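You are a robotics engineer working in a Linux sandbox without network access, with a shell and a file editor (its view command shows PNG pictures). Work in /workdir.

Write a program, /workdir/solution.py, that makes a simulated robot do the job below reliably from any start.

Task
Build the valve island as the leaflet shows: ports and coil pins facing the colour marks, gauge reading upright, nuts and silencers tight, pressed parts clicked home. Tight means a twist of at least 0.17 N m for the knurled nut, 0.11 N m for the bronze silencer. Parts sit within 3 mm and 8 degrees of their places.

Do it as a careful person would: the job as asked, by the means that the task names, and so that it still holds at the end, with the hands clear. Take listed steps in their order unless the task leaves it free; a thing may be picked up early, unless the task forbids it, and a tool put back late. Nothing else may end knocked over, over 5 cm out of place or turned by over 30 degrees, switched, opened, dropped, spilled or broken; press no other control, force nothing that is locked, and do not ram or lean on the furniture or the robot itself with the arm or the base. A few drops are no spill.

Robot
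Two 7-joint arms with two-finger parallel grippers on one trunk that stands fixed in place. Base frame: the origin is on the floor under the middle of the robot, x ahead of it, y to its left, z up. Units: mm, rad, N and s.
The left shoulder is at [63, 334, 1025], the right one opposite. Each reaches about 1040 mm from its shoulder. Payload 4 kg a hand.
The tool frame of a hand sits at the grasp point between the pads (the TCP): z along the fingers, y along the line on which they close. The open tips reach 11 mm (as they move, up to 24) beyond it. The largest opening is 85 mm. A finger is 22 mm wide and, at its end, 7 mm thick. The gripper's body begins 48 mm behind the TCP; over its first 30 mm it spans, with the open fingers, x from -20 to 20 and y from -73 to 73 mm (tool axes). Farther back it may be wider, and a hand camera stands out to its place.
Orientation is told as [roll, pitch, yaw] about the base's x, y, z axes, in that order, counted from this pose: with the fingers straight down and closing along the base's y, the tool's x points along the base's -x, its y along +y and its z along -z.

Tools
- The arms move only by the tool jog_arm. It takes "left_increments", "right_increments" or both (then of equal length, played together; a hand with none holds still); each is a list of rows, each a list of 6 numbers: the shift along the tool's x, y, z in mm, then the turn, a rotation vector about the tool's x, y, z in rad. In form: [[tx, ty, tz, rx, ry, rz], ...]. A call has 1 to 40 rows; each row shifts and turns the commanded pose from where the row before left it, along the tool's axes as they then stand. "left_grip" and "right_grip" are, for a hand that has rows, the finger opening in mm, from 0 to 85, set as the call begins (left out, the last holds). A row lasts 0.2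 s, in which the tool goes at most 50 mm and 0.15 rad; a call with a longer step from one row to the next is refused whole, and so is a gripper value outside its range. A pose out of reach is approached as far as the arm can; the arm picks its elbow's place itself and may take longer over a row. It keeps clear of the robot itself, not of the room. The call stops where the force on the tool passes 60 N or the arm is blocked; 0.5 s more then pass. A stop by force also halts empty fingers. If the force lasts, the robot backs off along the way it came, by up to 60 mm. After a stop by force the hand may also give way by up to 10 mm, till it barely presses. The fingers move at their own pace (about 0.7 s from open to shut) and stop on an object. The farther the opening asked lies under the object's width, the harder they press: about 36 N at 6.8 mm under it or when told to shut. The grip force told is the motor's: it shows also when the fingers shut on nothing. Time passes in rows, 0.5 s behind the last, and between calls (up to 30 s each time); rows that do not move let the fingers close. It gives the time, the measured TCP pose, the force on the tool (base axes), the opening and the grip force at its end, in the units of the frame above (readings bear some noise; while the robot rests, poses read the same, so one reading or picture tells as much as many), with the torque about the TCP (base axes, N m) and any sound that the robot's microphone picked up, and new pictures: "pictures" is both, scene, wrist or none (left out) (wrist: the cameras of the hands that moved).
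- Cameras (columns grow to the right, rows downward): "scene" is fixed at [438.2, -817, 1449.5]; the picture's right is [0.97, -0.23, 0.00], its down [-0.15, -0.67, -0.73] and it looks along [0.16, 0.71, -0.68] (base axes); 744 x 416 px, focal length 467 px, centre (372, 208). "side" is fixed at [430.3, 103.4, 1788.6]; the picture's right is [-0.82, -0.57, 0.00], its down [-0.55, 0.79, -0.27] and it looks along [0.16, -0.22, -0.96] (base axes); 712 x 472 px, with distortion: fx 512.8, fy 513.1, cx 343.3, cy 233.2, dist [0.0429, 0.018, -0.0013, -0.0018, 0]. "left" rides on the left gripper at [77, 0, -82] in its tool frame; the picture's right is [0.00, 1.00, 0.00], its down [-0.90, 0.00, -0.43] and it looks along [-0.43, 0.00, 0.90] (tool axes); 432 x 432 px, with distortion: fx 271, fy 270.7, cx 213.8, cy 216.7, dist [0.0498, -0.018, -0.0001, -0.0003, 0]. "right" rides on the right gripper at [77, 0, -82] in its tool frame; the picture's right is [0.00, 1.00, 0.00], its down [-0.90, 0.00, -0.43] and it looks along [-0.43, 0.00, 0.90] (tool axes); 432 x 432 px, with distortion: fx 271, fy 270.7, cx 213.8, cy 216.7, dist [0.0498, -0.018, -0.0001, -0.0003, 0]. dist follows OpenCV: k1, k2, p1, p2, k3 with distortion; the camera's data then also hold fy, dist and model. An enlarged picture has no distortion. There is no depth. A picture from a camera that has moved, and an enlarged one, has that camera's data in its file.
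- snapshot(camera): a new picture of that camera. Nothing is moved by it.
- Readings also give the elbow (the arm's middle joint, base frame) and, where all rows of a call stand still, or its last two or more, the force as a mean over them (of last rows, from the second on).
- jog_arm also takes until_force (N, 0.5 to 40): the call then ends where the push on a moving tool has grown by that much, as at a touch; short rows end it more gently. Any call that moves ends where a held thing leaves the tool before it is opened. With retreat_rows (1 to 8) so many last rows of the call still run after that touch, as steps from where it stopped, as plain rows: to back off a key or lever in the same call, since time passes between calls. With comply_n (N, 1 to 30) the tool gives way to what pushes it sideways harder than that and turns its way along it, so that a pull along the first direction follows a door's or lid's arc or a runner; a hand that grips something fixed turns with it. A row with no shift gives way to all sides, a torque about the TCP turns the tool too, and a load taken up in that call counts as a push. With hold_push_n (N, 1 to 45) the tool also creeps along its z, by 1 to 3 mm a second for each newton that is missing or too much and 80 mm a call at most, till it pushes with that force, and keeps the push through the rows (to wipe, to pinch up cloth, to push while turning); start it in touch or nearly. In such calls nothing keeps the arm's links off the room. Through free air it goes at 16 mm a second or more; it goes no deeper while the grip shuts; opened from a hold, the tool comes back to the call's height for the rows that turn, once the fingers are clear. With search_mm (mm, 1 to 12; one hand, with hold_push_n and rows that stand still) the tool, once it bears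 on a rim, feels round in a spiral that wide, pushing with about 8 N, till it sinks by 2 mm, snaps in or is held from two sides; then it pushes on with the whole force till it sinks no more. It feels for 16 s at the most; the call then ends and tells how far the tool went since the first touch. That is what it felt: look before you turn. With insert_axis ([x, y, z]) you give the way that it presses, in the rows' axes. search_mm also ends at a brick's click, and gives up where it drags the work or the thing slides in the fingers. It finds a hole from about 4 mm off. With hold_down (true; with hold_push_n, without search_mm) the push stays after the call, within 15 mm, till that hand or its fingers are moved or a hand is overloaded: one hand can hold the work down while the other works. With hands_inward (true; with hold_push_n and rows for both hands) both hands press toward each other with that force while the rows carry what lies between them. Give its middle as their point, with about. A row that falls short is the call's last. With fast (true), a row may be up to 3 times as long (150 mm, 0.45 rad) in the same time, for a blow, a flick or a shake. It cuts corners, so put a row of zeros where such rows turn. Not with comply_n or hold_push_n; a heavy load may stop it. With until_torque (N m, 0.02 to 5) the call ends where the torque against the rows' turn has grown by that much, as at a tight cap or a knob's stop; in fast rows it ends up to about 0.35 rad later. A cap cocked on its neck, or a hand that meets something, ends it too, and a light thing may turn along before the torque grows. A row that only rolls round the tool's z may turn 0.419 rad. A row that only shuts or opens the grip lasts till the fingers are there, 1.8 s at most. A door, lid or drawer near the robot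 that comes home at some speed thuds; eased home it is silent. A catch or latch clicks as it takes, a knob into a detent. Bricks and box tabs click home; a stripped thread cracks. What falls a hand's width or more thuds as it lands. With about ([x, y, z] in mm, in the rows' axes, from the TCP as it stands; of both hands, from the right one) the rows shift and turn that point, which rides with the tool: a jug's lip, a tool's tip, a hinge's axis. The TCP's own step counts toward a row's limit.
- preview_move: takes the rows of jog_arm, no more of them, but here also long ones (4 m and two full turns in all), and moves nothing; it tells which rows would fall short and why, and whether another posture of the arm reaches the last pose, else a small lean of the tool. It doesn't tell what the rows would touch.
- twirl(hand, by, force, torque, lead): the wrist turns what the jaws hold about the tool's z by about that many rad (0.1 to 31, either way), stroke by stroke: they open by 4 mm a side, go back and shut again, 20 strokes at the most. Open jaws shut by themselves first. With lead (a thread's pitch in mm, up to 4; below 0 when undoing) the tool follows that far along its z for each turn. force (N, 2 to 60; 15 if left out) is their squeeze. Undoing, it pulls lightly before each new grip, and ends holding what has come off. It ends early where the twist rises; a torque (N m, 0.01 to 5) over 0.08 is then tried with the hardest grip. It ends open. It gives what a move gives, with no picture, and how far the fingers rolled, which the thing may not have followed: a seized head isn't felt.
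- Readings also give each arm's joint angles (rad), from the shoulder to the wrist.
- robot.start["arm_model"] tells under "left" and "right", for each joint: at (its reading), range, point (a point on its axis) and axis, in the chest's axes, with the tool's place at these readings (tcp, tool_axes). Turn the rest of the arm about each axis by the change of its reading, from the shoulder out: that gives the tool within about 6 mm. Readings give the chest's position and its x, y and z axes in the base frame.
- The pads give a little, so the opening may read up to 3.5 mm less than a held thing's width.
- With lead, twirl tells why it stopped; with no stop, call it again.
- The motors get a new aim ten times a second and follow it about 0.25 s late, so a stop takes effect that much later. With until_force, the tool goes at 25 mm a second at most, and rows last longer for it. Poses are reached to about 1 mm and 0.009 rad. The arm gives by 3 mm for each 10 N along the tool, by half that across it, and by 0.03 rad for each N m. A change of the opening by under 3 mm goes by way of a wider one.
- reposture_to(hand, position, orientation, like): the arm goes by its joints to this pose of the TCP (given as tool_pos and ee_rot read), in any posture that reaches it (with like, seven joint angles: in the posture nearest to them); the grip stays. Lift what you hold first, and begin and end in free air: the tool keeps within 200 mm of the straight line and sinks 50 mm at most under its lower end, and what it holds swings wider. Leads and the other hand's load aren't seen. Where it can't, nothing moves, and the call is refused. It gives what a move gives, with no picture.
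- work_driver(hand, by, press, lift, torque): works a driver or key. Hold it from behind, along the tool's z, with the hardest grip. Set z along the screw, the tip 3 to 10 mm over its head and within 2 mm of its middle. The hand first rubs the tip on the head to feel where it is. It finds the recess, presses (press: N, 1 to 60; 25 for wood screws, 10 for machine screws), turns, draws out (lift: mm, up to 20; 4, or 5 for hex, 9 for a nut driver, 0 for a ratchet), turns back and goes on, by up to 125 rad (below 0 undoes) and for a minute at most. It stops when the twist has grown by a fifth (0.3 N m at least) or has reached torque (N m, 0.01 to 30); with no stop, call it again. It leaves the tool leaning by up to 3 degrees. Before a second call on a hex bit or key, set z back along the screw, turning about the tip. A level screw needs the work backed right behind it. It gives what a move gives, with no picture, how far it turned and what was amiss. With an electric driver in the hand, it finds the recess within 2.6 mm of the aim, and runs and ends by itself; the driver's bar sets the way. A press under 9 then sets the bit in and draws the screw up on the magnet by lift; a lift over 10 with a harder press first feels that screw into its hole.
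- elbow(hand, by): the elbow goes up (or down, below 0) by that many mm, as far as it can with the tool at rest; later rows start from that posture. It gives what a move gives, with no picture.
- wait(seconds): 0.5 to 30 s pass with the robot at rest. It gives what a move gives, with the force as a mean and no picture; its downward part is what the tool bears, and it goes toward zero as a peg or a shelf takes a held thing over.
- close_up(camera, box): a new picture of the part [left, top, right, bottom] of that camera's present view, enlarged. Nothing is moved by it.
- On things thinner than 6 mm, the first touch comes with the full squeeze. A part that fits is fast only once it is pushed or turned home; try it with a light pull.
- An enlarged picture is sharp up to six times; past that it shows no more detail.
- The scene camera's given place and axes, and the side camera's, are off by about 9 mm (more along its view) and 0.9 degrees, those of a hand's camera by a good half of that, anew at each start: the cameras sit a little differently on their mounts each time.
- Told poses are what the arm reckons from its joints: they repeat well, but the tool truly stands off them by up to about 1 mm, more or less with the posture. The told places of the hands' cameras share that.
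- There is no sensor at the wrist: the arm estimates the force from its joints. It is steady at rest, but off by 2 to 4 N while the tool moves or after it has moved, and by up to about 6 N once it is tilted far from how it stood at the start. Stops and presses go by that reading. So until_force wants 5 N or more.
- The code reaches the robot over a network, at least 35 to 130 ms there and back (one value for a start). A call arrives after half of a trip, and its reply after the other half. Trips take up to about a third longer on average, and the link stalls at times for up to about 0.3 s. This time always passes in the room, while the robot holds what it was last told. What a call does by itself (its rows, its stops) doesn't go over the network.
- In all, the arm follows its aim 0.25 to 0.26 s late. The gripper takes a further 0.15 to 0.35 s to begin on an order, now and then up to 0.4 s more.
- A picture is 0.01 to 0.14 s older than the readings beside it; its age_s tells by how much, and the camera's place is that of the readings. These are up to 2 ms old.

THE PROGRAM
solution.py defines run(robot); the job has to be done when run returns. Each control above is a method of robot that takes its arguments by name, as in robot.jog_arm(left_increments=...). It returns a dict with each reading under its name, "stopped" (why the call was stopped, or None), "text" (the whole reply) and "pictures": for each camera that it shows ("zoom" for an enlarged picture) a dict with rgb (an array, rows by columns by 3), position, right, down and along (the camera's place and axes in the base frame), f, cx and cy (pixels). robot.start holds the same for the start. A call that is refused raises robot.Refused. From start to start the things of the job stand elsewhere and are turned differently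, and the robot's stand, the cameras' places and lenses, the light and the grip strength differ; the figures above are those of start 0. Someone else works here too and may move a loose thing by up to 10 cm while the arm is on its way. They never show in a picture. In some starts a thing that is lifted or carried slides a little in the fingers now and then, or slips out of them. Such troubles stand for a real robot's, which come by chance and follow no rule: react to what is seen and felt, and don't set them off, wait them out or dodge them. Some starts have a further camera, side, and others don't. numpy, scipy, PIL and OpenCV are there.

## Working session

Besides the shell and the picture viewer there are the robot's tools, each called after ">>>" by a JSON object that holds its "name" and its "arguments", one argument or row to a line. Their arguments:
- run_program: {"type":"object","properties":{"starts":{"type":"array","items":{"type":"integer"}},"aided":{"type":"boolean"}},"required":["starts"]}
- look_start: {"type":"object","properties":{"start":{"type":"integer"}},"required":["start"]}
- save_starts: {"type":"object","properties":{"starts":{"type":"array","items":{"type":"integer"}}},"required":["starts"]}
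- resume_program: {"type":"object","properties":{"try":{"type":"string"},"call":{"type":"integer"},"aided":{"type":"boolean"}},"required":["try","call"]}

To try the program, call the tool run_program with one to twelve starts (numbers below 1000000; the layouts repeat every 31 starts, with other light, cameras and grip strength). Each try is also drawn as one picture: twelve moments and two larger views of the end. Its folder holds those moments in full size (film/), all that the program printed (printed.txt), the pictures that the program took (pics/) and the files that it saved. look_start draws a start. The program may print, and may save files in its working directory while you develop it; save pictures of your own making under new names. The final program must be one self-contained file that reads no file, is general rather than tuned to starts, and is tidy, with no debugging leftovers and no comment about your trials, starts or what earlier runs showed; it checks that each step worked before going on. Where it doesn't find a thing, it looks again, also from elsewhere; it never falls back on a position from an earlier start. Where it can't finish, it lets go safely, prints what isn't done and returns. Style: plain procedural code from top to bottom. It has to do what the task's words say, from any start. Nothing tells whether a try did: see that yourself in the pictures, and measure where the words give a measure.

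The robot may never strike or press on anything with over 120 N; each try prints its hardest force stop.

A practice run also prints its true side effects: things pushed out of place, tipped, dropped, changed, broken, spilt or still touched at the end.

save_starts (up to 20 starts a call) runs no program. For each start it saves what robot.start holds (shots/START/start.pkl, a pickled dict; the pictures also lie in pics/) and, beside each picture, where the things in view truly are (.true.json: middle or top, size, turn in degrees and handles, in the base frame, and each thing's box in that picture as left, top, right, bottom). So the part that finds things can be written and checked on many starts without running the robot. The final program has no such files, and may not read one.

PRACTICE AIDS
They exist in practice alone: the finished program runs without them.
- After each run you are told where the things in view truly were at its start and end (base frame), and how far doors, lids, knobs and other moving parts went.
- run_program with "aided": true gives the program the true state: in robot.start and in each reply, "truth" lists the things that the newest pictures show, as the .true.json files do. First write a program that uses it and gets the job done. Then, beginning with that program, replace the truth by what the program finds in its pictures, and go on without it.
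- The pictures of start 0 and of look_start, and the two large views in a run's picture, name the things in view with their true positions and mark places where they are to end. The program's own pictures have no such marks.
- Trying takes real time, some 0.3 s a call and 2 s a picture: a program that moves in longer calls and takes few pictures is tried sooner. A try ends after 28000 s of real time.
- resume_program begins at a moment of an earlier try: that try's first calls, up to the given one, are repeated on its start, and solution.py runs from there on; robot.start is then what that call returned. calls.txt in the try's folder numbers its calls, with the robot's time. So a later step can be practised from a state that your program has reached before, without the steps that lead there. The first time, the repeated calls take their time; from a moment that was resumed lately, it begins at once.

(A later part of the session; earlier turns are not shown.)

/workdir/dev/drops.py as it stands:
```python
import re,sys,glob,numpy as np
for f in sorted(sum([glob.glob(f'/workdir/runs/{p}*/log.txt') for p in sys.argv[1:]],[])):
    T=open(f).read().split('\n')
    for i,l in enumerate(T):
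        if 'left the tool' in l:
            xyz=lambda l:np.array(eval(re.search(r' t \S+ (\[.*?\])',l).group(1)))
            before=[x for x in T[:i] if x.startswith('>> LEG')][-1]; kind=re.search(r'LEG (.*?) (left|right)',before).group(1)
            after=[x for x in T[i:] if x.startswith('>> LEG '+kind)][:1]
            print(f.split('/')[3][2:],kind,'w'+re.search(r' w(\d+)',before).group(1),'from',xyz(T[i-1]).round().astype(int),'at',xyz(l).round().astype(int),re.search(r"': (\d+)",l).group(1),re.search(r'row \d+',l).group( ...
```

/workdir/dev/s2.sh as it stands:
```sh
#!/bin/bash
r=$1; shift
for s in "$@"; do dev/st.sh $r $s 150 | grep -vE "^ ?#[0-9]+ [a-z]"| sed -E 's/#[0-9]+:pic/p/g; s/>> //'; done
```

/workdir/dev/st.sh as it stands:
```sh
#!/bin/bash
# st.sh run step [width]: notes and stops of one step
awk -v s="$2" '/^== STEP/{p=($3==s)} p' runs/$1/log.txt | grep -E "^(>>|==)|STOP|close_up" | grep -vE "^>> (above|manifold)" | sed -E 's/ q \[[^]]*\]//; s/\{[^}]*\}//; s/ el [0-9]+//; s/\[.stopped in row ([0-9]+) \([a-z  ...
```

>>> {"name": "run_program", "arguments": {
  "starts": [98,99,101,104,105,106,109,110,111,112,115,118]
}}

```text
start 98: the program ran to its end; ended at 1329 s after 749 calls; force stops 0; side effects: none; picture: runs/028_start98/film.png
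truly, at the start (base frame, mm): solenoid coil middle [566.0, 29.0, 755.0], turned 86.0 degrees; solenoid coil middle [747.0, 216.0, 755.0], turned 129.0 degrees; solenoid coil middle [598.0, 273.0, 755.0], turned 16.0 degrees; solenoid coil middle [624.0, 78.0, 755.0], turned 169.0 degrees; red valve middle [666.0, 384.0, 775.0], turned -27.0 degrees; knurled nut middle [641.0, -107.0, 747.0], turned 65.0 degrees; yellow valve middle [534.0, 423.0, 775.0], turned -88.0 degrees; knurled nut middle [553.0, -192.0, 747.0], turned 174.0 degrees; green valve middle [534.0, 237.0, 775.0], turned 157.0 degrees; knurled nut middle [538.0, -86.0, 747.0], turned 141.0 degrees; blue valve middle [634.0, 198.0, 775.0], turned -158.0 degrees; knurled nut middle [894.0, -287.0, 747.0], turned -116.0 degrees; blanking plate middle [521.0, -284.0, 748.0], turned 3.0 degrees; bronze silencer middle [624.0, -313.0, 762.0], turned 98.0 degrees; bronze silencer middle [785.0, -86.0, 762.0], turned -173.0 degrees; air coupling middle [617.0, -243.0, 766.0], turned 24.0 degrees
truly, at the end (base frame, mm): solenoid coil middle [720.0, 24.0, 819.0], turned -90.0 degrees; solenoid coil middle [719.0, -29.0, 819.0], turned -91.0 degrees; solenoid coil middle [719.0, 78.0, 819.0], turned -91.0 degrees; solenoid coil middle [719.0, 132.0, 819.0], turned -90.0 degrees; red valve middle [714.0, 132.0, 811.0], turned -90.0 degrees; knurled nut middle [726.0, 78.0, 842.0], turned 54.0 degrees; yellow valve middle [714.0, 78.0, 811.0], turned -90.0 degrees; knurled nut middle [726.0, 132.0, 842.0], turned -86.0 degrees; green valve middle [714.0, 24.0, 811.0], turned -90.0 degrees; knurled nut middle [726.0, -30.0, 842.0], turned 96.0 degrees; blue valve middle [714.0, -30.0, 811.0], turned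 -90.0 degrees; knurled nut middle [726.0, 24.0, 842.0], turned -98.0 degrees; blanking plate middle [718.0, -84.0, 784.0], turned -90.0 degrees; bronze silencer middle [744.0, -138.0, 790.0], turned 98.0 degrees; bronze silencer middle [692.0, -138.0, 790.0], turned -134.0 degrees; air coupling middle [689.0, -195.0, 791.0], turned 13.0 degrees
The valve island is built.
t 1329 real 1357 cpu 200 ['#58 stopped in row 8 (left hand): the held thing left ', '#72 stopped in row 7 (left hand): the held thing left ', '0red valvex3', '8coilx2', '#281 stopped in row 7 (left hand): the held thing left ', '9nutx3', '#505 stopped in row 11 (left hand): the held thing left', '12nutx4', '14silencerx2', '15gaugex2', '#705 stopped in row 7 (right hand): the held thing left', '16couplingx2']

start 99: the program ran to its end; ended at 1011 s after 598 calls; force stops 0; side effects: none; picture: runs/028_start99/film.png
truly, at the start (base frame, mm): solenoid coil middle [626.0, -12.0, 755.0], turned -111.0 degrees; solenoid coil middle [509.0, 71.0, 755.0], turned 153.0 degrees; solenoid coil middle [544.0, -131.0, 755.0], turned -137.0 degrees; solenoid coil middle [645.0, -156.0, 755.0], turned 64.0 degrees; red valve middle [774.0, 243.0, 775.0], turned 145.0 degrees; knurled nut middle [574.0, 114.0, 747.0], turned -105.0 degrees; yellow valve middle [573.0, 414.0, 775.0], turned -170.0 degrees; knurled nut middle [577.0, -238.0, 747.0], turned 28.0 degrees; green valve middle [835.0, 400.0, 775.0], turned 69.0 degrees; knurled nut middle [786.0, -190.0, 747.0], turned -167.0 degrees; blue valve middle [627.0, 314.0, 775.0], turned 20.0 degrees; knurled nut middle [539.0, -288.0, 747.0], turned 157.0 degrees; blanking plate middle [555.0, -360.0, 748.0], turned -108.0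 degrees; bronze silencer middle [628.0, -257.0, 762.0], turned -113.0 degrees; bronze silencer middle [644.0, -331.0, 762.0], turned 0.0 degrees; air coupling middle [643.0, 55.0, 766.0], turned 165.0 degrees
truly, at the end (base frame, mm): solenoid coil middle [719.0, 132.0, 819.0], turned -91.0 degrees; solenoid coil middle [719.0, 78.0, 819.0], turned -91.0 degrees; solenoid coil middle [719.0, 24.0, 819.0], turned -90.0 degrees; solenoid coil middle [719.0, -30.0, 819.0], turned -91.0 degrees; red valve middle [714.0, 132.0, 811.0], turned -91.0 degrees; knurled nut middle [726.0, 132.0, 842.0], turned -71.0 degrees; yellow valve middle [714.0, 78.0, 811.0], turned -90.0 degrees; knurled nut middle [726.0, 24.0, 842.0], turned 2.0 degrees; green valve middle [714.0, 24.0, 811.0], turned -90.0 degrees; knurled nut middle [726.0, -30.0, 842.0], turned -124.0 degrees; blue valve middle [714.0, -30.0, 811.0], turned -90.0 degrees; knurled nut middle [726.0, 78.0, 842.0], turned 146.0 degrees; blanking plate middle [718.0, -84.0, 784.0], turned -90.0 degrees; bronze silencer middle [692.0, -138.0, 790.0], turned -84.0 degrees; bronze silencer middle [744.0, -138.0, 790.0], turned 0.0 degrees; air coupling middle [688.0, -196.0, 790.0], turned -165.0 degrees
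The valve island is built.
t 1011 real 1113 cpu 153 ['12nutx2', '15gaugex2']

start 101: the program ran to its end; ended at 1066 s after 596 calls; force stops 0; side effects: none; picture: runs/028_start101/film.png
truly, at the start (base frame, mm): solenoid coil middle [510.0, 254.0, 755.0], turned 151.0 degrees; solenoid coil middle [656.0, 341.0, 755.0], turned -95.0 degrees; solenoid coil middle [599.0, -70.0, 755.0], turned -129.0 degrees; solenoid coil middle [578.0, -128.0, 755.0], turned -14.0 degrees; red valve middle [617.0, -9.0, 775.0], turned 108.0 degrees; knurled nut middle [572.0, -349.0, 747.0], turned 91.0 degrees; yellow valve middle [657.0, 229.0, 775.0], turned -1.0 degrees; knurled nut middle [505.0, -329.0, 747.0], turned 119.0 degrees; green valve middle [787.0, 180.0, 775.0], turned 163.0 degrees; knurled nut middle [672.0, -562.0, 747.0], turned 163.0 degrees; blue valve middle [557.0, 69.0, 775.0], turned 36.0 degrees; knurled nut middle [625.0, -149.0, 747.0], turned 87.0 degrees; blanking plate middle [792.0, -559.0, 748.0], turned -148.0 degrees; bronze silencer middle [847.0, -473.0, 762.0], turned 153.0 degrees; bronze silencer middle [740.0, -299.0, 751.0], turned 14.0 degrees; air coupling middle [608.0, -200.0, 751.0], turned -100.0 degrees
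truly, at the end (base frame, mm): solenoid coil middle [720.0, -80.0, 819.0], turned -90.0 degrees; solenoid coil middle [719.0, 28.0, 819.0], turned -91.0 degrees; solenoid coil middle [719.0, 82.0, 819.0], turned -91.0 degrees; solenoid coil middle [719.0, -26.0, 819.0], turned -91.0 degrees; red valve middle [714.0, 82.0, 811.0], turned -90.0 degrees; knurled nut middle [726.0, -80.0, 842.0], turned 74.0 degrees; yellow valve middle [714.0, 28.0, 811.0], turned -90.0 degrees; knurled nut middle [726.0, 28.0, 842.0], turned 102.0 degrees; green valve middle [714.0, -26.0, 811.0], turned -91.0 degrees; knurled nut middle [726.0, -26.0, 842.0], turned -160.0 degrees; blue valve middle [714.0, -80.0, 811.0], turned -90.0 degrees; knurled nut middle [726.0, 82.0, 842.0], turned 121.0 degrees; blanking plate middle [718.0, -134.0, 784.0], turned -90.0 degrees; bronze silencer middle [744.0, -188.0, 790.0], turned -138.0 degrees; bronze silencer middle [692.0, -188.0, 790.0], turned -40.0 degrees; air coupling middle [688.0, -246.0, 790.0], turned 77.0 degrees
The valve island is built.
t 1066 real 1198 cpu 170 ['14silencerx2']

start 104: the program ran to its end; ended at 967 s after 540 calls; force stops 0; side effects: none; picture: runs/028_start104/film.png
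truly, at the start (base frame, mm): solenoid coil middle [583.0, 86.0, 755.0], turned 58.0 degrees; solenoid coil middle [608.0, 157.0, 755.0], turned -62.0 degrees; solenoid coil middle [462.0, 174.0, 755.0], turned 171.0 degrees; solenoid coil middle [668.0, 167.0, 755.0], turned 42.0 degrees; red valve middle [535.0, 270.0, 775.0], turned -104.0 degrees; knurled nut middle [557.0, -324.0, 747.0], turned 165.0 degrees; yellow valve middle [723.0, 308.0, 775.0], turned -127.0 degrees; knurled nut middle [570.0, -271.0, 747.0], turned -10.0 degrees; green valve middle [756.0, 230.0, 775.0], turned 89.0 degrees; knurled nut middle [698.0, -527.0, 747.0], turned -18.0 degrees; blue valve middle [501.0, 353.0, 775.0], turned 162.0 degrees; knurled nut middle [787.0, -502.0, 747.0], turned 116.0 degrees; blanking plate middle [481.0, -110.0, 748.0], turned -139.0 degrees; bronze silencer middle [455.0, -178.0, 762.0], turned 123.0 degrees; bronze silencer middle [454.0, -334.0, 762.0], turned 99.0 degrees; air coupling middle [694.0, -322.0, 766.0], turned 150.0 degrees
truly, at the end (base frame, mm): solenoid coil middle [669.0, -25.0, 819.0], turned -91.0 degrees; solenoid coil middle [670.0, 28.0, 819.0], turned -90.0 degrees; solenoid coil middle [669.0, 82.0, 819.0], turned -90.0 degrees; solenoid coil middle [669.0, -80.0, 819.0], turned -90.0 degrees; red valve middle [664.0, 82.0, 811.0], turned -90.0 degrees; knurled nut middle [676.0, -80.0, 842.0], turned 148.0 degrees; yellow valve middle [664.0, 28.0, 811.0], turned -90.0 degrees; knurled nut middle [676.0, 28.0, 842.0], turned -38.0 degrees; green valve middle [664.0, -26.0, 811.0], turned -90.0 degrees; knurled nut middle [676.0, -26.0, 842.0], turned 7.0 degrees; blue valve middle [664.0, -80.0, 811.0],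 turned -90.0 degrees; knurled nut middle [676.0, 82.0, 842.0], turned 155.0 degrees; blanking plate middle [668.0, -134.0, 784.0], turned 90.0 degrees; bronze silencer middle [694.0, -188.0, 790.0], turned 113.0 degrees; bronze silencer middle [642.0, -188.0, 790.0], turned 119.0 degrees; air coupling middle [638.0, -246.0, 790.0], turned 159.0 degrees
The valve island is built.
t 967 real 1125 cpu 171 ['2green valvex2', '8coilx2']

start 105: the program ran to its end; ended at 1145 s after 693 calls; force stops 0; side effects: none; picture: runs/028_start105/film.png
truly, at the start (base frame, mm): solenoid coil middle [628.0, 386.0, 755.0], turned -38.0 degrees; solenoid coil middle [579.0, -133.0, 755.0], turned 97.0 degrees; solenoid coil middle [638.0, 36.0, 755.0], turned 86.0 degrees; solenoid coil middle [581.0, -13.0, 755.0], turned 5.0 degrees; red valve middle [575.0, 257.0, 775.0], turned -27.0 degrees; knurled nut middle [704.0, 105.0, 747.0], turned 116.0 degrees; yellow valve middle [894.0, 380.0, 775.0], turned -52.0 degrees; knurled nut middle [644.0, -49.0, 747.0], turned -58.0 degrees; green valve middle [751.0, 323.0, 775.0], turned -112.0 degrees; knurled nut middle [538.0, -78.0, 747.0], turned -146.0 degrees; blue valve middle [720.0, 245.0, 775.0], turned 101.0 degrees; knurled nut middle [631.0, -145.0, 747.0], turned -64.0 degrees; blanking plate middle [556.0, -294.0, 748.0], turned 135.0 degrees; bronze silencer middle [659.0, -97.0, 762.0], turned -47.0 degrees; bronze silencer middle [581.0, -226.0, 762.0], turned -55.0 degrees; air coupling middle [701.0, -195.0, 766.0], turned 63.0 degrees
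truly, at the end (base frame, mm): solenoid coil middle [770.0, 133.0, 819.0], turned -91.0 degrees; solenoid coil middle [770.0, 24.0, 819.0], turned -90.0 degrees; solenoid coil middle [769.0, -30.0, 819.0], turned -90.0 degrees; solenoid coil middle [770.0, 78.0, 819.0], turned -90.0 degrees; red valve middle [764.0, 132.0, 811.0], turned -90.0 degrees; knurled nut middle [776.0, -30.0, 842.0], turned 85.0 degrees; yellow valve middle [764.0, 78.0, 811.0], turned -91.0 degrees; knurled nut middle [776.0, 132.0, 842.0], turned -17.0 degrees; green valve middle [764.0, 24.0, 811.0], turned -90.0 degrees; knurled nut middle [776.0, 78.0, 842.0], turned -85.0 degrees; blue valve middle [764.0, -30.0, 811.0], turned -91.0 degrees; knurled nut middle [776.0, 24.0, 842.0], turned -91.0 degrees; blanking plate middle [768.0, -84.0, 784.0], turned 90.0 degrees; bronze silencer middle [742.0, -138.0, 790.0], turned -57.0 degrees; bronze silencer middle [794.0, -138.0, 790.0], turned -66.0 degrees; air coupling middle [739.0, -196.0, 791.0], turned 74.0 degrees
The valve island is built.
t 1145 real 1204 cpu 162 ['3blue valvex2', '7coilx2', '8coilx2']

start 106: the program ran to its end; ended at 1145 s after 629 calls; force stops 0; side effects: none; picture: runs/028_start106/film.png
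truly, at the start (base frame, mm): solenoid coil middle [655.0, 249.0, 755.0], turned 85.0 degrees; solenoid coil middle [575.0, -235.0, 755.0], turned -153.0 degrees; solenoid coil middle [637.0, 139.0, 755.0], turned -174.0 degrees; solenoid coil middle [585.0, -443.0, 755.0], turned -104.0 degrees; red valve middle [744.0, 167.0, 775.0], turned 92.0 degrees; knurled nut middle [555.0, -90.0, 747.0], turned 57.0 degrees; yellow valve middle [789.0, 260.0, 775.0], turned 138.0 degrees; knurled nut middle [534.0, -368.0, 747.0], turned -31.0 degrees; green valve middle [598.0, 381.0, 775.0], turned 22.0 degrees; knurled nut middle [599.0, -37.0, 747.0], turned -149.0 degrees; blue valve middle [521.0, 34.0, 775.0], turned -156.0 degrees; knurled nut middle [654.0, -81.0, 747.0], turned 60.0 degrees; blanking plate middle [894.0, -416.0, 748.0], turned -25.0 degrees; bronze silencer middle [789.0, -330.0, 762.0], turned -15.0 degrees; bronze silencer middle [534.0, -436.0, 762.0], turned -90.0 degrees; air coupling middle [654.0, -263.0, 766.0], turned 162.0 degrees
truly, at the end (base frame, mm): solenoid coil middle [720.0, -79.0, 819.0], turned -90.0 degrees; solenoid coil middle [719.0, -26.0, 819.0], turned -90.0 degrees; solenoid coil middle [720.0, 82.0, 819.0], turned -90.0 degrees; solenoid coil middle [720.0, 28.0, 819.0], turned -90.0 degrees; red valve middle [714.0, 82.0, 811.0], turned -90.0 degrees; knurled nut middle [726.0, 82.0, 842.0], turned 106.0 degrees; yellow valve middle [714.0, 28.0, 811.0], turned -90.0 degrees; knurled nut middle [726.0, -26.0, 842.0], turned -32.0 degrees; green valve middle [714.0, -26.0, 811.0], turned -90.0 degrees; knurled nut middle [726.0, 28.0, 842.0], turned -121.0 degrees; blue valve middle [714.0, -80.0, 811.0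], turned -90.0 degrees; knurled nut middle [726.0, -80.0, 842.0], turned 112.0 degrees; blanking plate middle [718.0, -134.0, 784.0], turned 90.0 degrees; bronze silencer middle [692.0, -188.0, 790.0], turned 16.0 degrees; bronze silencer middle [744.0, -188.0, 790.0], turned -69.0 degrees; air coupling middle [689.0, -245.0, 790.0], turned -168.0 degrees
The valve island is built.
t 1145 real 1240 cpu 174 ['0red valvex2', '1yellow valvex2', '8coilx2']

start 109: the program ran to its end; ended at 997 s after 548 calls; force stops 0; side effects: none; picture: runs/028_start109/film.png
truly, at the start (base frame, mm): solenoid coil middle [614.0, 298.0, 755.0], turned 147.0 degrees; solenoid coil middle [490.0, 248.0, 755.0], turned -54.0 degrees; solenoid coil middle [568.0, -86.0, 755.0], turned 135.0 degrees; solenoid coil middle [553.0, 215.0, 755.0], turned 176.0 degrees; red valve middle [685.0, 493.0, 775.0], turned 164.0 degrees; knurled nut middle [531.0, -287.0, 747.0], turned -154.0 degrees; yellow valve middle [624.0, 369.0, 775.0], turned -125.0 degrees; knurled nut middle [557.0, 2.0, 747.0], turned -62.0 degrees; green valve middle [489.0, 437.0, 775.0], turned -46.0 degrees; knurled nut middle [528.0, -407.0, 747.0], turned -4.0 degrees; blue valve middle [719.0, 297.0, 775.0], turned 132.0 degrees; knurled nut middle [670.0, -431.0, 747.0], turned -163.0 degrees; blanking plate middle [480.0, -341.0, 748.0], turned -103.0 degrees; bronze silencer middle [622.0, -221.0, 750.0], turned 180.0 degrees; bronze silencer middle [505.0, -28.0, 762.0], turned -92.0 degrees; air coupling middle [501.0, -221.0, 766.0], turned 54.0 degrees
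truly, at the end (base frame, mm): solenoid coil middle [669.0, 128.0, 819.0], turned -91.0 degrees; solenoid coil middle [669.0, 74.0, 819.0], turned -90.0 degrees; solenoid coil middle [669.0, 20.0, 819.0], turned -91.0 degrees; solenoid coil middle [669.0, 182.0, 819.0], turned -90.0 degrees; red valve middle [664.0, 182.0, 811.0], turned -90.0 degrees; knurled nut middle [676.0, 20.0, 842.0], turned -179.0 degrees; yellow valve middle [664.0, 128.0, 811.0], turned -90.0 degrees; knurled nut middle [676.0, 182.0, 842.0], turned -37.0 degrees; green valve middle [664.0, 74.0, 811.0], turned -90.0 degrees; knurled nut middle [676.0, 128.0, 842.0], turned -1.0 degrees; blue valve middle [664.0, 20.0, 811.0], turned -90.0 degrees; knurled nut middle [676.0, 74.0, 842.0], turned -151.0 degrees; blanking plate middle [668.0, -34.0, 784.0], turned -90.0 degrees; bronze silencer middle [642.0, -88.0, 790.0], turned -80.0 degrees; bronze silencer middle [694.0, -88.0, 790.0], turned -103.0 degrees; air coupling middle [638.0, -146.0, 790.0], turned 43.0 degrees
The valve island is built.
t 997 real 1177 cpu 176 []

start 110: the program ran to its end; ended at 1171 s after 632 calls; force stops 0; side effects: none; picture: runs/028_start110/film.png
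truly, at the start (base frame, mm): solenoid coil middle [460.0, 29.0, 755.0], turned 131.0 degrees; solenoid coil middle [569.0, 451.0, 755.0], turned 131.0 degrees; solenoid coil middle [648.0, 195.0, 755.0], turned 136.0 degrees; solenoid coil middle [471.0, -66.0, 755.0], turned -2.0 degrees; red valve middle [741.0, 323.0, 775.0], turned -34.0 degrees; knurled nut middle [548.0, -166.0, 747.0], turned -2.0 degrees; yellow valve middle [506.0, 228.0, 775.0], turned 147.0 degrees; knurled nut middle [430.0, -203.0, 747.0], turned 90.0 degrees; green valve middle [420.0, 326.0, 775.0], turned -155.0 degrees; knurled nut middle [400.0, 32.0, 747.0], turned -127.0 degrees; blue valve middle [427.0, 193.0, 775.0], turned -13.0 degrees; knurled nut middle [794.0, -291.0, 747.0], turned -128.0 degrees; blanking plate middle [506.0, -272.0, 748.0], turned 179.0 degrees; bronze silencer middle [520.0, -462.0, 762.0], turned -53.0 degrees; bronze silencer middle [622.0, -244.0, 762.0], turned 71.0 degrees; air coupling middle [478.0, -355.0, 766.0], turned -41.0 degrees
truly, at the end (base frame, mm): solenoid coil middle [620.0, 132.0, 819.0], turned -90.0 degrees; solenoid coil middle [620.0, 24.0, 819.0], turned -91.0 degrees; solenoid coil middle [620.0, -30.0, 819.0], turned -91.0 degrees; solenoid coil middle [620.0, 77.0, 819.0], turned -90.0 degrees; red valve middle [614.0, 132.0, 811.0], turned -90.0 degrees; knurled nut middle [626.0, 24.0, 842.0], turned 35.0 degrees; yellow valve middle [614.0, 78.0, 811.0], turned -90.0 degrees; knurled nut middle [626.0, 78.0, 842.0], turned 68.0 degrees; green valve middle [614.0, 24.0, 811.0], turned -90.0 degrees; knurled nut middle [626.0, 132.0, 842.0], turned -94.0 degrees; blue valve middle [614.0, -30.0, 811.0], turned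 -90.0 degrees; knurled nut middle [626.0, -30.0, 842.0], turned -104.0 degrees; blanking plate middle [618.0, -84.0, 784.0], turned 90.0 degrees; bronze silencer middle [644.0, -138.0, 790.0], turned -13.0 degrees; bronze silencer middle [592.0, -138.0, 790.0], turned 61.0 degrees; air coupling middle [589.0, -195.0, 790.0], turned -41.0 degrees
The valve island is built.
t 1171 real 1175 cpu 161 ['#222 stopped in row 11 (left hand): the held thing left', '8coilx3']

start 111: the program ran to its end; ended at 959 s after 545 calls; force stops 0; side effects: none; picture: runs/028_start111/film.png
truly, at the start (base frame, mm): solenoid coil middle [667.0, 383.0, 755.0], turned 76.0 degrees; solenoid coil middle [505.0, -89.0, 755.0], turned 56.0 degrees; solenoid coil middle [554.0, 131.0, 755.0], turned 1.0 degrees; solenoid coil middle [439.0, 124.0, 755.0], turned 51.0 degrees; red valve middle [447.0, 343.0, 775.0], turned 178.0 degrees; knurled nut middle [537.0, -20.0, 747.0], turned -26.0 degrees; yellow valve middle [526.0, 324.0, 775.0], turned -171.0 degrees; knurled nut middle [550.0, -349.0, 747.0], turned -113.0 degrees; green valve middle [698.0, 317.0, 775.0], turned 173.0 degrees; knurled nut middle [517.0, -275.0, 747.0], turned -44.0 degrees; blue valve middle [622.0, 245.0, 775.0], turned -155.0 degrees; knurled nut middle [510.0, 38.0, 747.0], turned 25.0 degrees; blanking plate middle [564.0, -160.0, 748.0], turned -20.0 degrees; bronze silencer middle [621.0, -275.0, 762.0], turned 163.0 degrees; bronze silencer middle [464.0, -217.0, 762.0], turned 149.0 degrees; air coupling middle [767.0, -280.0, 766.0], turned 94.0 degrees
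truly, at the end (base frame, mm): solenoid coil middle [670.0, -30.0, 819.0], turned -91.0 degrees; solenoid coil middle [669.0, 24.0, 819.0], turned -90.0 degrees; solenoid coil middle [670.0, 133.0, 819.0], turned -90.0 degrees; solenoid coil middle [670.0, 78.0, 819.0], turned -91.0 degrees; red valve middle [664.0, 132.0, 811.0], turned -90.0 degrees; knurled nut middle [676.0, 132.0, 842.0], turned -34.0 degrees; yellow valve middle [664.0, 78.0, 811.0], turned -90.0 degrees; knurled nut middle [676.0, 24.0, 842.0], turned -134.0 degrees; green valve middle [664.0, 24.0, 811.0], turned -90.0 degrees; knurled nut middle [676.0, -30.0, 842.0], turned -67.0 degrees; blue valve middle [664.0, -30.0, 811.0], turned -90.0 degrees; knurled nut middle [676.0, 78.0, 842.0], turned 47.0 degrees; blanking plate middle [668.0, -84.0, 784.0], turned -90.0 degrees; bronze silencer middle [642.0, -138.0, 790.0], turned 153.0 degrees; bronze silencer middle [694.0, -138.0, 790.0], turned 149.0 degrees; air coupling middle [638.0, -196.0, 790.0], turned 124.0 degrees
The valve island is built.
t 959 real 1133 cpu 175 []

start 112: the program ran to its end; ended at 1141 s after 626 calls; force stops 0; side effects: none; picture: runs/028_start112/film.png
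truly, at the start (base frame, mm): solenoid coil middle [720.0, 236.0, 755.0], turned -176.0 degrees; solenoid coil middle [540.0, -88.0, 755.0], turned 123.0 degrees; solenoid coil middle [658.0, 173.0, 755.0], turned -9.0 degrees; solenoid coil middle [494.0, 170.0, 755.0], turned -91.0 degrees; red valve middle [582.0, 212.0, 775.0], turned -141.0 degrees; knurled nut middle [463.0, -328.0, 747.0], turned -7.0 degrees; yellow valve middle [768.0, 313.0, 775.0], turned 72.0 degrees; knurled nut middle [467.0, -108.0, 747.0], turned -141.0 degrees; green valve middle [663.0, 368.0, 775.0], turned -14.0 degrees; knurled nut middle [581.0, -294.0, 747.0], turned -139.0 degrees; blue valve middle [584.0, 118.0, 775.0], turned 40.0 degrees; knurled nut middle [675.0, -505.0, 747.0], turned -29.0 degrees; blanking plate middle [587.0, -535.0, 748.0], turned -16.0 degrees; bronze silencer middle [485.0, -431.0, 762.0], turned -66.0 degrees; bronze silencer middle [568.0, -369.0, 750.0], turned -92.0 degrees; air coupling middle [527.0, -229.0, 766.0], turned 32.0 degrees
truly, at the end (base frame, mm): solenoid coil middle [669.0, -80.0, 819.0], turned -90.0 degrees; solenoid coil middle [670.0, 28.0, 819.0], turned -91.0 degrees; solenoid coil middle [669.0, -26.0, 819.0], turned -91.0 degrees; solenoid coil middle [670.0, 82.0, 819.0], turned -90.0 degrees; red valve middle [664.0, 82.0, 811.0], turned -90.0 degrees; knurled nut middle [676.0, -80.0, 842.0], turned -21.0 degrees; yellow valve middle [664.0, 28.0, 811.0], turned -90.0 degrees; knurled nut middle [676.0, 82.0, 842.0], turned -109.0 degrees; green valve middle [664.0, -26.0, 811.0], turned -90.0 degrees; knurled nut middle [676.0, 28.0, 842.0], turned -161.0 degrees; blue valve middle [664.0, -80.0, 811.0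], turned -90.0 degrees; knurled nut middle [676.0, -26.0, 842.0], turned -10.0 degrees; blanking plate middle [668.0, -134.0, 784.0], turned -90.0 degrees; bronze silencer middle [694.0, -188.0, 790.0], turned -46.0 degrees; bronze silencer middle [642.0, -188.0, 790.0], turned -140.0 degrees; air coupling middle [639.0, -246.0, 790.0], turned 12.0 degrees
The valve island is built.
t 1141 real 1313 cpu 229 ['#114 stopped in row 8 (right hand): the held thing left', '3blue valvex3', '#204 stopped in row 13 (left hand): the held thing left', '6coilx2', '8coilx2', '15gaugex3']

start 115: the program ran to its end; ended at 1078 s after 639 calls; force stops 0; side effects: none; picture: runs/028_start115/film.png
truly, at the start (base frame, mm): solenoid coil middle [535.0, -187.0, 755.0], turned 90.0 degrees; solenoid coil middle [622.0, 252.0, 755.0], turned 93.0 degrees; solenoid coil middle [498.0, 211.0, 755.0], turned -43.0 degrees; solenoid coil middle [467.0, -36.0, 755.0], turned -68.0 degrees; red valve middle [705.0, 306.0, 775.0], turned -66.0 degrees; knurled nut middle [735.0, -25.0, 747.0], turned -1.0 degrees; yellow valve middle [469.0, 111.0, 775.0], turned -151.0 degrees; knurled nut middle [784.0, -281.0, 747.0], turned 102.0 degrees; green valve middle [705.0, 200.0, 775.0], turned 152.0 degrees; knurled nut middle [550.0, -415.0, 747.0], turned 154.0 degrees; blue valve middle [575.0, 10.0, 775.0], turned -96.0 degrees; knurled nut middle [591.0, -202.0, 747.0], turned -170.0 degrees; blanking plate middle [468.0, -102.0, 748.0], turned -44.0 degrees; bronze silencer middle [473.0, -387.0, 762.0], turned 125.0 degrees; bronze silencer middle [702.0, -323.0, 762.0], turned -19.0 degrees; air coupling middle [561.0, -52.0, 766.0], turned 70.0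 degrees
truly, at the end (base frame, mm): solenoid coil middle [670.0, -80.0, 819.0], turned -90.0 degrees; solenoid coil middle [669.0, -26.0, 819.0], turned -90.0 degrees; solenoid coil middle [670.0, 28.0, 819.0], turned -90.0 degrees; solenoid coil middle [670.0, 82.0, 819.0], turned -90.0 degrees; red valve middle [664.0, 82.0, 811.0], turned -90.0 degrees; knurled nut middle [676.0, 28.0, 842.0], turned 32.0 degrees; yellow valve middle [664.0, 28.0, 811.0], turned -89.0 degrees; knurled nut middle [676.0, -80.0, 842.0], turned 133.0 degrees; green valve middle [664.0, -26.0, 811.0], turned -90.0 degrees; knurled nut middle [676.0, 82.0, 842.0], turned 165.0 degrees; blue valve middle [664.0, -80.0, 811.0], turned -90.0 degrees; knurled nut middle [676.0, -26.0, 842.0], turned -137.0 degrees; blanking plate middle [668.0, -134.0, 784.0], turned -90.0 degrees; bronze silencer middle [694.0, -188.0, 790.0], turned 141.0 degrees; bronze silencer middle [642.0, -188.0, 790.0], turned -19.0 degrees; air coupling middle [639.0, -245.0, 791.0], turned 49.0 degrees
The valve island is built.
t 1078 real 1168 cpu 167 ['7coilx2', '13silencerx2']

start 118: the program ran to its end; ended at 988 s after 556 calls; force stops 0; side effects: none; picture: runs/028_start118/film.png
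truly, at the start (base frame, mm): solenoid coil middle [445.0, 89.0, 755.0], turned -116.0 degrees; solenoid coil middle [459.0, -122.0, 755.0], turned -51.0 degrees; solenoid coil middle [608.0, 315.0, 755.0], turned -34.0 degrees; solenoid coil middle [522.0, 3.0, 755.0], turned 96.0 degrees; red valve middle [426.0, 263.0, 775.0], turned 50.0 degrees; knurled nut middle [419.0, -367.0, 747.0], turned 62.0 degrees; yellow valve middle [577.0, 230.0, 775.0], turned 95.0 degrees; knurled nut middle [520.0, -163.0, 747.0], turned 6.0 degrees; green valve middle [733.0, 204.0, 775.0], turned -103.0 degrees; knurled nut middle [766.0, -410.0, 747.0], turned 145.0 degrees; blue valve middle [794.0, 294.0, 775.0], turned 164.0 degrees; knurled nut middle [391.0, -250.0, 747.0], turned -66.0 degrees; blanking plate middle [538.0, -284.0, 748.0], turned -16.0 degrees; bronze silencer middle [503.0, -207.0, 762.0], turned 84.0 degrees; bronze silencer middle [724.0, -355.0, 762.0], turned 155.0 degrees; air coupling middle [744.0, -307.0, 766.0], turned 58.0 degrees
truly, at the end (base frame, mm): solenoid coil middle [620.0, 133.0, 819.0], turned -90.0 degrees; solenoid coil middle [620.0, 78.0, 819.0], turned -90.0 degrees; solenoid coil middle [620.0, 25.0, 819.0], turned -90.0 degrees; solenoid coil middle [620.0, -30.0, 819.0], turned -91.0 degrees; red valve middle [614.0, 132.0, 811.0], turned -90.0 degrees; knurled nut middle [626.0, 78.0, 842.0], turned 59.0 degrees; yellow valve middle [614.0, 78.0, 811.0], turned -90.0 degrees; knurled nut middle [626.0, 132.0, 842.0], turned 36.0 degrees; green valve middle [614.0, 24.0, 811.0], turned -90.0 degrees; knurled nut middle [626.0, -30.0, 842.0], turned -159.0 degrees; blue valve middle [614.0, -30.0, 811.0], turned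 -90.0 degrees; knurled nut middle [626.0, 24.0, 842.0], turned -95.0 degrees; blanking plate middle [618.0, -84.0, 784.0], turned 90.0 degrees; bronze silencer middle [644.0, -138.0, 790.0], turned 94.0 degrees; bronze silencer middle [592.0, -138.0, 790.0], turned -155.0 degrees; air coupling middle [588.0, -196.0, 791.0], turned 78.0 degrees
The valve island is built.
t 988 real 1144 cpu 179 ['3blue valvex2']
```

```bash
cd /workdir; cp -r src src_028; cat dev/vend.py | head -30; python3 dev/vend.py $(ls runs | grep ^028) | cut -c1-200; python3 dev/drops.py 028
```

```text
"""vend.py runs: top view of gauge/coupling end from the last inspect picture, robot at the bottom; prints twists and gauge error"""
import sys,re; sys.path.insert(0,'/workdir/dev')
from off import *
ims=[]
for run in sys.argv[1:]:
    L=load(run); T=open(f'/workdir/runs/{run}/log.txt').read()
    steps=re.split(r'== STEP ',T)[1:]
    tw=[max([float(x) for x in re.findall(r'>> twist (\S+)',s)],default=0) for s in steps if s.split()[1] in('nut','silencer')]
    sn=''.join('s' if 'heard: snap' in s or ', snap' in s else '-' for s in steps if s.split()[1] not in('nut','silencer','coil'))
    print(run,'twists',tw,'snaps',sn,'pops',T.count('pop'),'gauge',(re.findall(r'sits gauge \S+ (.*)',T) or ['-'])[-1])
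    p=L[-1]; M=world['manifold']['right']
    g=grid(60,50,0.45)[::-1,::-1]+[0,-200,28]
    im=sample(p['rgb'],project(p,apply(M,g))); cv2.putText(im,run[4:],(3,14),0,.5,(255,0,0),1); ims.append(im)
while len(ims)%6: ims.append(ims[0]*0)
cv2.imwrite('/workdir/pics/m.png',np.vstack([np.hstack(ims[i:i+6]) for i in range(0,len(ims),6)])[...,::-1])
028_start101 twists [0.26, 0.33, 0.22, 0.21, 0.36, 0.32] snaps sssssss pops 0 gauge [-0.91 -0.74  1.34] [-1.   -0.57 -1.  ]
028_start104 twists [0.42, 0.48, 0.54, 0.25, 0.5, 0.33] snaps sssssss pops 0 gauge [ 0.17 -0.44  0.92] [-0.64 -0.27 -1.  ]
028_start105 twists [0.22, 0.3, 0.22, 0.33, 0.28, 0.4] snaps sssssss pops 0 gauge [0.03 0.13 1.11] [-0.54 -0.19  0.  ]
028_start106 twists [0.28, 0.23, 0.47, 0.29, 0.45, 0.51] snaps sssssss pops 0 gauge [-0.15 -0.1   1.22] [-0.8  -0.86 -1.  ]
028_start109 twists [0.47, 0.75, 0.44, 0.64, 0.46, 0.94] snaps sssssss pops 0 gauge [ 0.31 -0.24  0.91] [-0.72 -0.31  2.  ]
028_start110 twists [0.53, 0.3, 0.41, 0.37, 0.37, 0.54] snaps sssssss pops 0 gauge [ 0.08 -0.16  1.05] [-0.57 -0.32  0.  ]
028_start111 twists [0.38, 0.42, 0.72, 0.54, 0.56, 0.61] snaps sssssss pops 0 gauge [ 0.53 -0.39  1.29] [-0.64 -0.43 -1.  ]
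028_start112 twists [0.42, 0.45, 0.33, 0.36, 0.45, 0.55] snaps sssssss pops 0 gauge [ 0.42 -0.37  1.4 ] [-0.98 -0.72 -1.  ]
028_start115 twists [0.36, 0.33, 0.22, 0.26, 0.32, 0.31] snaps sssssss pops 0 gauge [-0.22  0.34  0.65] [-0.52 -0.19 -0.  ]
028_start118 twists [0.21, 0.54, 0.29, 0.4, 0.62, 0.55] snaps sssssss pops 0 gauge [-0.34  0.23  1.24] [-0.75 -0.27  1.  ]
028_start98 twists [0.21, 0.26, 0.4, 0.44, 0.55, 0.36] snaps sssssss pops 0 gauge [0.1  0.12 1.14] [-0.43 -0.35  0.  ]
028_start99 twists [0.63, 0.44, 0.58, 0.39, 0.63, 0.71] snaps sssssss pops 0 gauge [ 0.16 -0.35  1.22] [-0.58 -0.37 -0.  ]
8_start110 coil w22 from [644 193 774] at [634 136 902] 27 row 11  -> ['[708 190 750 ] tilt90']
8_start112 blue valve w9 from [578 122 804] at [592  88 861] 30 row 8  -> ['[542 169 755  ] tilt90']
8_start112 coil w22 from [720 233 773] at [683 123 897] 20 row 13  -> ['[533 -92 740 ] tilt0']
8_start98 red valve w30 from [666 383 771] at [675 295 816] 17 row 8  -> ['[660 381 740  ] tilt0']
8_start98 red valve w30 from [658 377 770] at [667 313 817] 16 row 7  -> ['[664 382 740  ] tilt0']
8_start98 nut w24 from [535 -83 769] at [575 -32 814] 18 row 7  -> ['[ 552 -191  740 ] tilt0']
8_start98 nut w24 from [548 206 772] at [598 133 821] 25 row 11  -> ['[746 226 751 ] tilt90']
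8_start98 coupling w23 from [ 615 -246  791] at [ 655 -219  846] 8 row 7  -> ['[ 616  -244  740  ] tilt0']
```

View /workdir/pics/m.png

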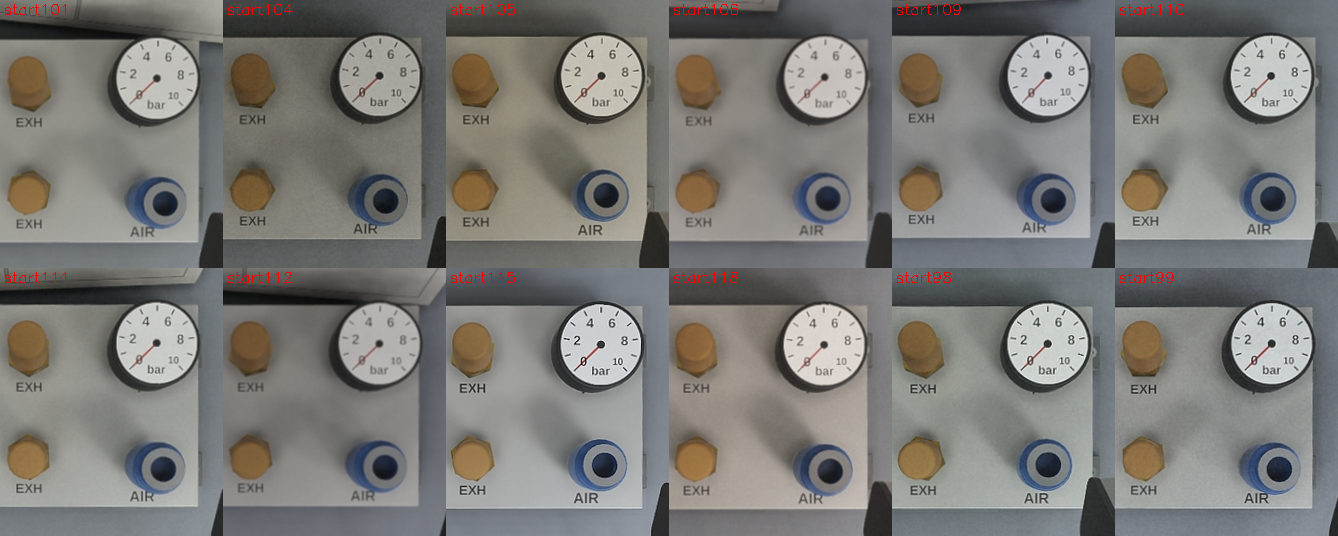

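```bash
cd /workdir; for a in "98 12" "98 14" "98 15" "101 14" "112 15" "115 13" "99 15"; do set -- $a; echo "-- $a"; dev/s2.sh 028_start$1 $2 | grep -E "LEG|confirm|search|pull|nudge" | sed -E 's/p[0-9]+ //g' | cut -c1-105; done; grep -h "way up" runs/028*/log.txt | awk '{print $4}' | sort -n | head -5 | xargs
```

```text
-- 98 12
LEG nut left c14.2 w24 o38/38 -100/50>60/-40 STAGE [ 519.19 -111.18 755.1 ] tilt180 score0.59
confirm nut 0.69 1.0 [-0.67 0.49 -0. ]
LEG nut left c3.5 w24 o38/38 -121/-40>-40/50 [560.7 227.99 751.9 ] tilt90 score0.58
confirm nut 0.7 1.0 [0.59 0.69 0. ]
LEG nut left c14.9 w24 o38/38 75/0>-0/-0 STAGE [746.03 226.71 751.9 ] tilt90 score0.62
confirm nut 0.77 1.0 [ 0.24 -0.26 -0. ]
LEG nut left c3.6 w24 o38/38 -180/-40>-40/50 [566.46 217.98 751.9 ] tilt90 score0.48
confirm nut 0.68 1.0 [ 0.04 -0.08 0. ]
-- 98 14
LEG silencer right c15.1 w19 o24/33 30/30>70/30 STAGE [785.17 -86.51 740. ] tilt0 score0.65
confirm silencer 0.78 0.91 [-0.4 -0.04 0. ]
LEG silencer right c0.0 w20 o34/34 70/20>70/20 [554.93 0.48 740. ] tilt0 score0.56
confirm silencer 0.69 1.0 [ 0.11 -0.16 -0. ]
-- 98 15
LEG gauge right c6.8 w39 o53/53 2/20>15/20 STAGE [ 798.86 -401.62 740. ] tilt0 score0.68
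confirm gauge 0.82 1.0 [-0.07 0.02 0. ]
LEG gauge right c0.3 w39 o53/53 103/20>-15/20 [556.45 0.28 740. ] tilt0 score0.70
confirm gauge 0.88 1.0 [ 0.05 -0.22 0. ]
-- 101 14
LEG silencer right c22.0 w20 o29/34 -76/-1>-0/0 STAGE [ 746.84 -319.26 750.46] tilt89 score0.58
confirm silencer 0.62 1.0 [-0.16 0.75 -0. ]
LEG silencer right c4.0 w20 o34/34 -180/-40>80/50 [586.67 -0.57 750.6 ] tilt90 score0.53
confirm silencer 0.66 1.0 [1.02 0.61 0. ]
-- 112 15
LEG gauge right c7.6 w39 o53/53 36/30>75/30 STAGE [ 770.41 -359.09 740. ] tilt0 score0.73
confirm gauge 0.06 1.0 [-5.12 0.19 0. ]
LEG gauge right c9.8 w39 o53/53 -66/-3>90/50 STAGE [ 787.47 -426.2 743.67] tilt55 score0.47
confirm gauge 0.79 1.0 [ 0.24 -1.04 -0. ]
LEG gauge right c1.1 w39 o53/53 48/30>60/30 [520.54 220.56 740. ] tilt0 score0.73
confirm gauge 0.89 1.0 [0.14 0.23 0. ]
-- 115 13
LEG silencer right c0.0 w20 o34/34 40/20>60/20 [ 472.67 -386.06 740. ] tilt0 score0.62
confirm silencer 0.72 1.0 [ 0.09 0.2 -0. ]
search [ 1.74 2.25 13.62 0.02 -0.02 0. ]
pull 9.7 -4.0
search [ 0.69 0.76 8.87 0.01 -0.02 0.01]
pull 8.8 -2.6
search [ 0.58 1.16 8.91 0.01 -0.02 0.01]
pull 8.7 -0.1
LEG silencer right c0.0 w20 o34/34 60/20>60/20 [ 519.91 -220.02 740. ] tilt0 score0.56
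confirm silencer 0.7 1.0 [-0.49 -0.23 -0. ]
-- 99 15
LEG gauge right c8.8 w39 o53/53 1/20>30/20 STAGE [ 792.13 -364.9 740. ] tilt0 score0.68
confirm gauge 0.84 1.0 [0.07 0.04 0. ]
LEG gauge right c1.6 w39 o53/53 135/20>-45/20 [556.14 -0.03 740. ] tilt0 score0.71
confirm gauge 0.88 1.0 [0.08 0.1 0. ]
0.0 0.01 0.02 0.02 0.03
```

```bash
cd /workdir && dev/s2.sh 028_start115 13 | cut -c1-110; grep -B3 -E "way up 0.0[01]?$" runs/028*/log.txt | grep -E "confirm|way|pic" | cut -c1-120
```

```text
== STEP 13 silencer call 460 t 779.9 real 901 parts 17
p95 p96 LEG silencer right c0.0 w20 o34/34 40/20>60/20 [ 472.67 -386.06 740. ] tilt0 score0.62
p97 confirm silencer 0.72 1.0 [ 0.09 0.2 -0. ]
p98 in hand silencer 0.71 [ -2.81 0.74 -10.31] [ 0.18 3.11 -0. ]
touch [ 1.2 1.99 13.86 0.01 -0.01 0. ]
search [ 1.74 2.25 13.62 0.02 -0.02 0. ]
pull 9.7 -4.0
p99 in hand silencer 0.81 [-1.06 0.34 -5.1 ] [ 0.16 2.94 -0.01]
touch [-0. 0.23 9.21 -0. -0. -0. ]
search [ 0.69 0.76 8.87 0.01 -0.02 0.01]
pull 8.8 -2.6
p100 in hand silencer 0.77 [ 0.68 -0.05 -0.07] [0.05 2. 0.01]
touch [ 0.04 1.03 9.06 0. -0. 0. ]
search [ 0.58 1.16 8.91 0.01 -0.02 0.01]
pull 8.7 -0.1
p101 in hand silencer 0.71 [-0.48 0.08 -0.24] [ 0.05 0.47 -0.01]
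p102 p103 LEG silencer right c0.0 w20 o34/34 60/20>60/20 [ 519.91 -220.02 740. ] tilt0 score0.56
p104 confirm silencer 0.7 1.0 [-0.49 -0.23 -0. ]
p105 in hand silencer 0.7 [ 0.3 0.52 -0.11] [-0.05 0.1 0. ]
touch [ 0.59 -0.17 5.36 0. -0. 0. ]
climb 19.8 20.8
twist 0.32
p106 sits silencer 0.75 [ 0.2 0.19 -0.03] [ 0.12 -0.22 -0. ]
runs/028_start105/log.txt-  #224 pick_up/travel/move {'left': 3, 'left_grip': 36.0} t 376.1 [608.0, 124.3, 811.0] -90/20
runs/028_start105/log.txt-  #225 fetch/pick_up/confirm close_up pic66
runs/028_start105/log.txt->> confirm coil 0.64 1.0 [-0.41 -0.53  0.  ]
runs/028_start105/log.txt:>> way up 0.01
runs/028_start115/log.txt-  #199 pick_up/travel/move {'right': 3, 'right_grip': 36.0} t 319.6 [530.3, -186.2, 812.4] 180
runs/028_start115/log.txt-  #200 fetch/pick_up/confirm close_up pic62
runs/028_start115/log.txt->> confirm coil 0.01 1.0 [ 1.33 -0.03  0.  ]
runs/028_start115/log.txt:>> way up 0.0
```

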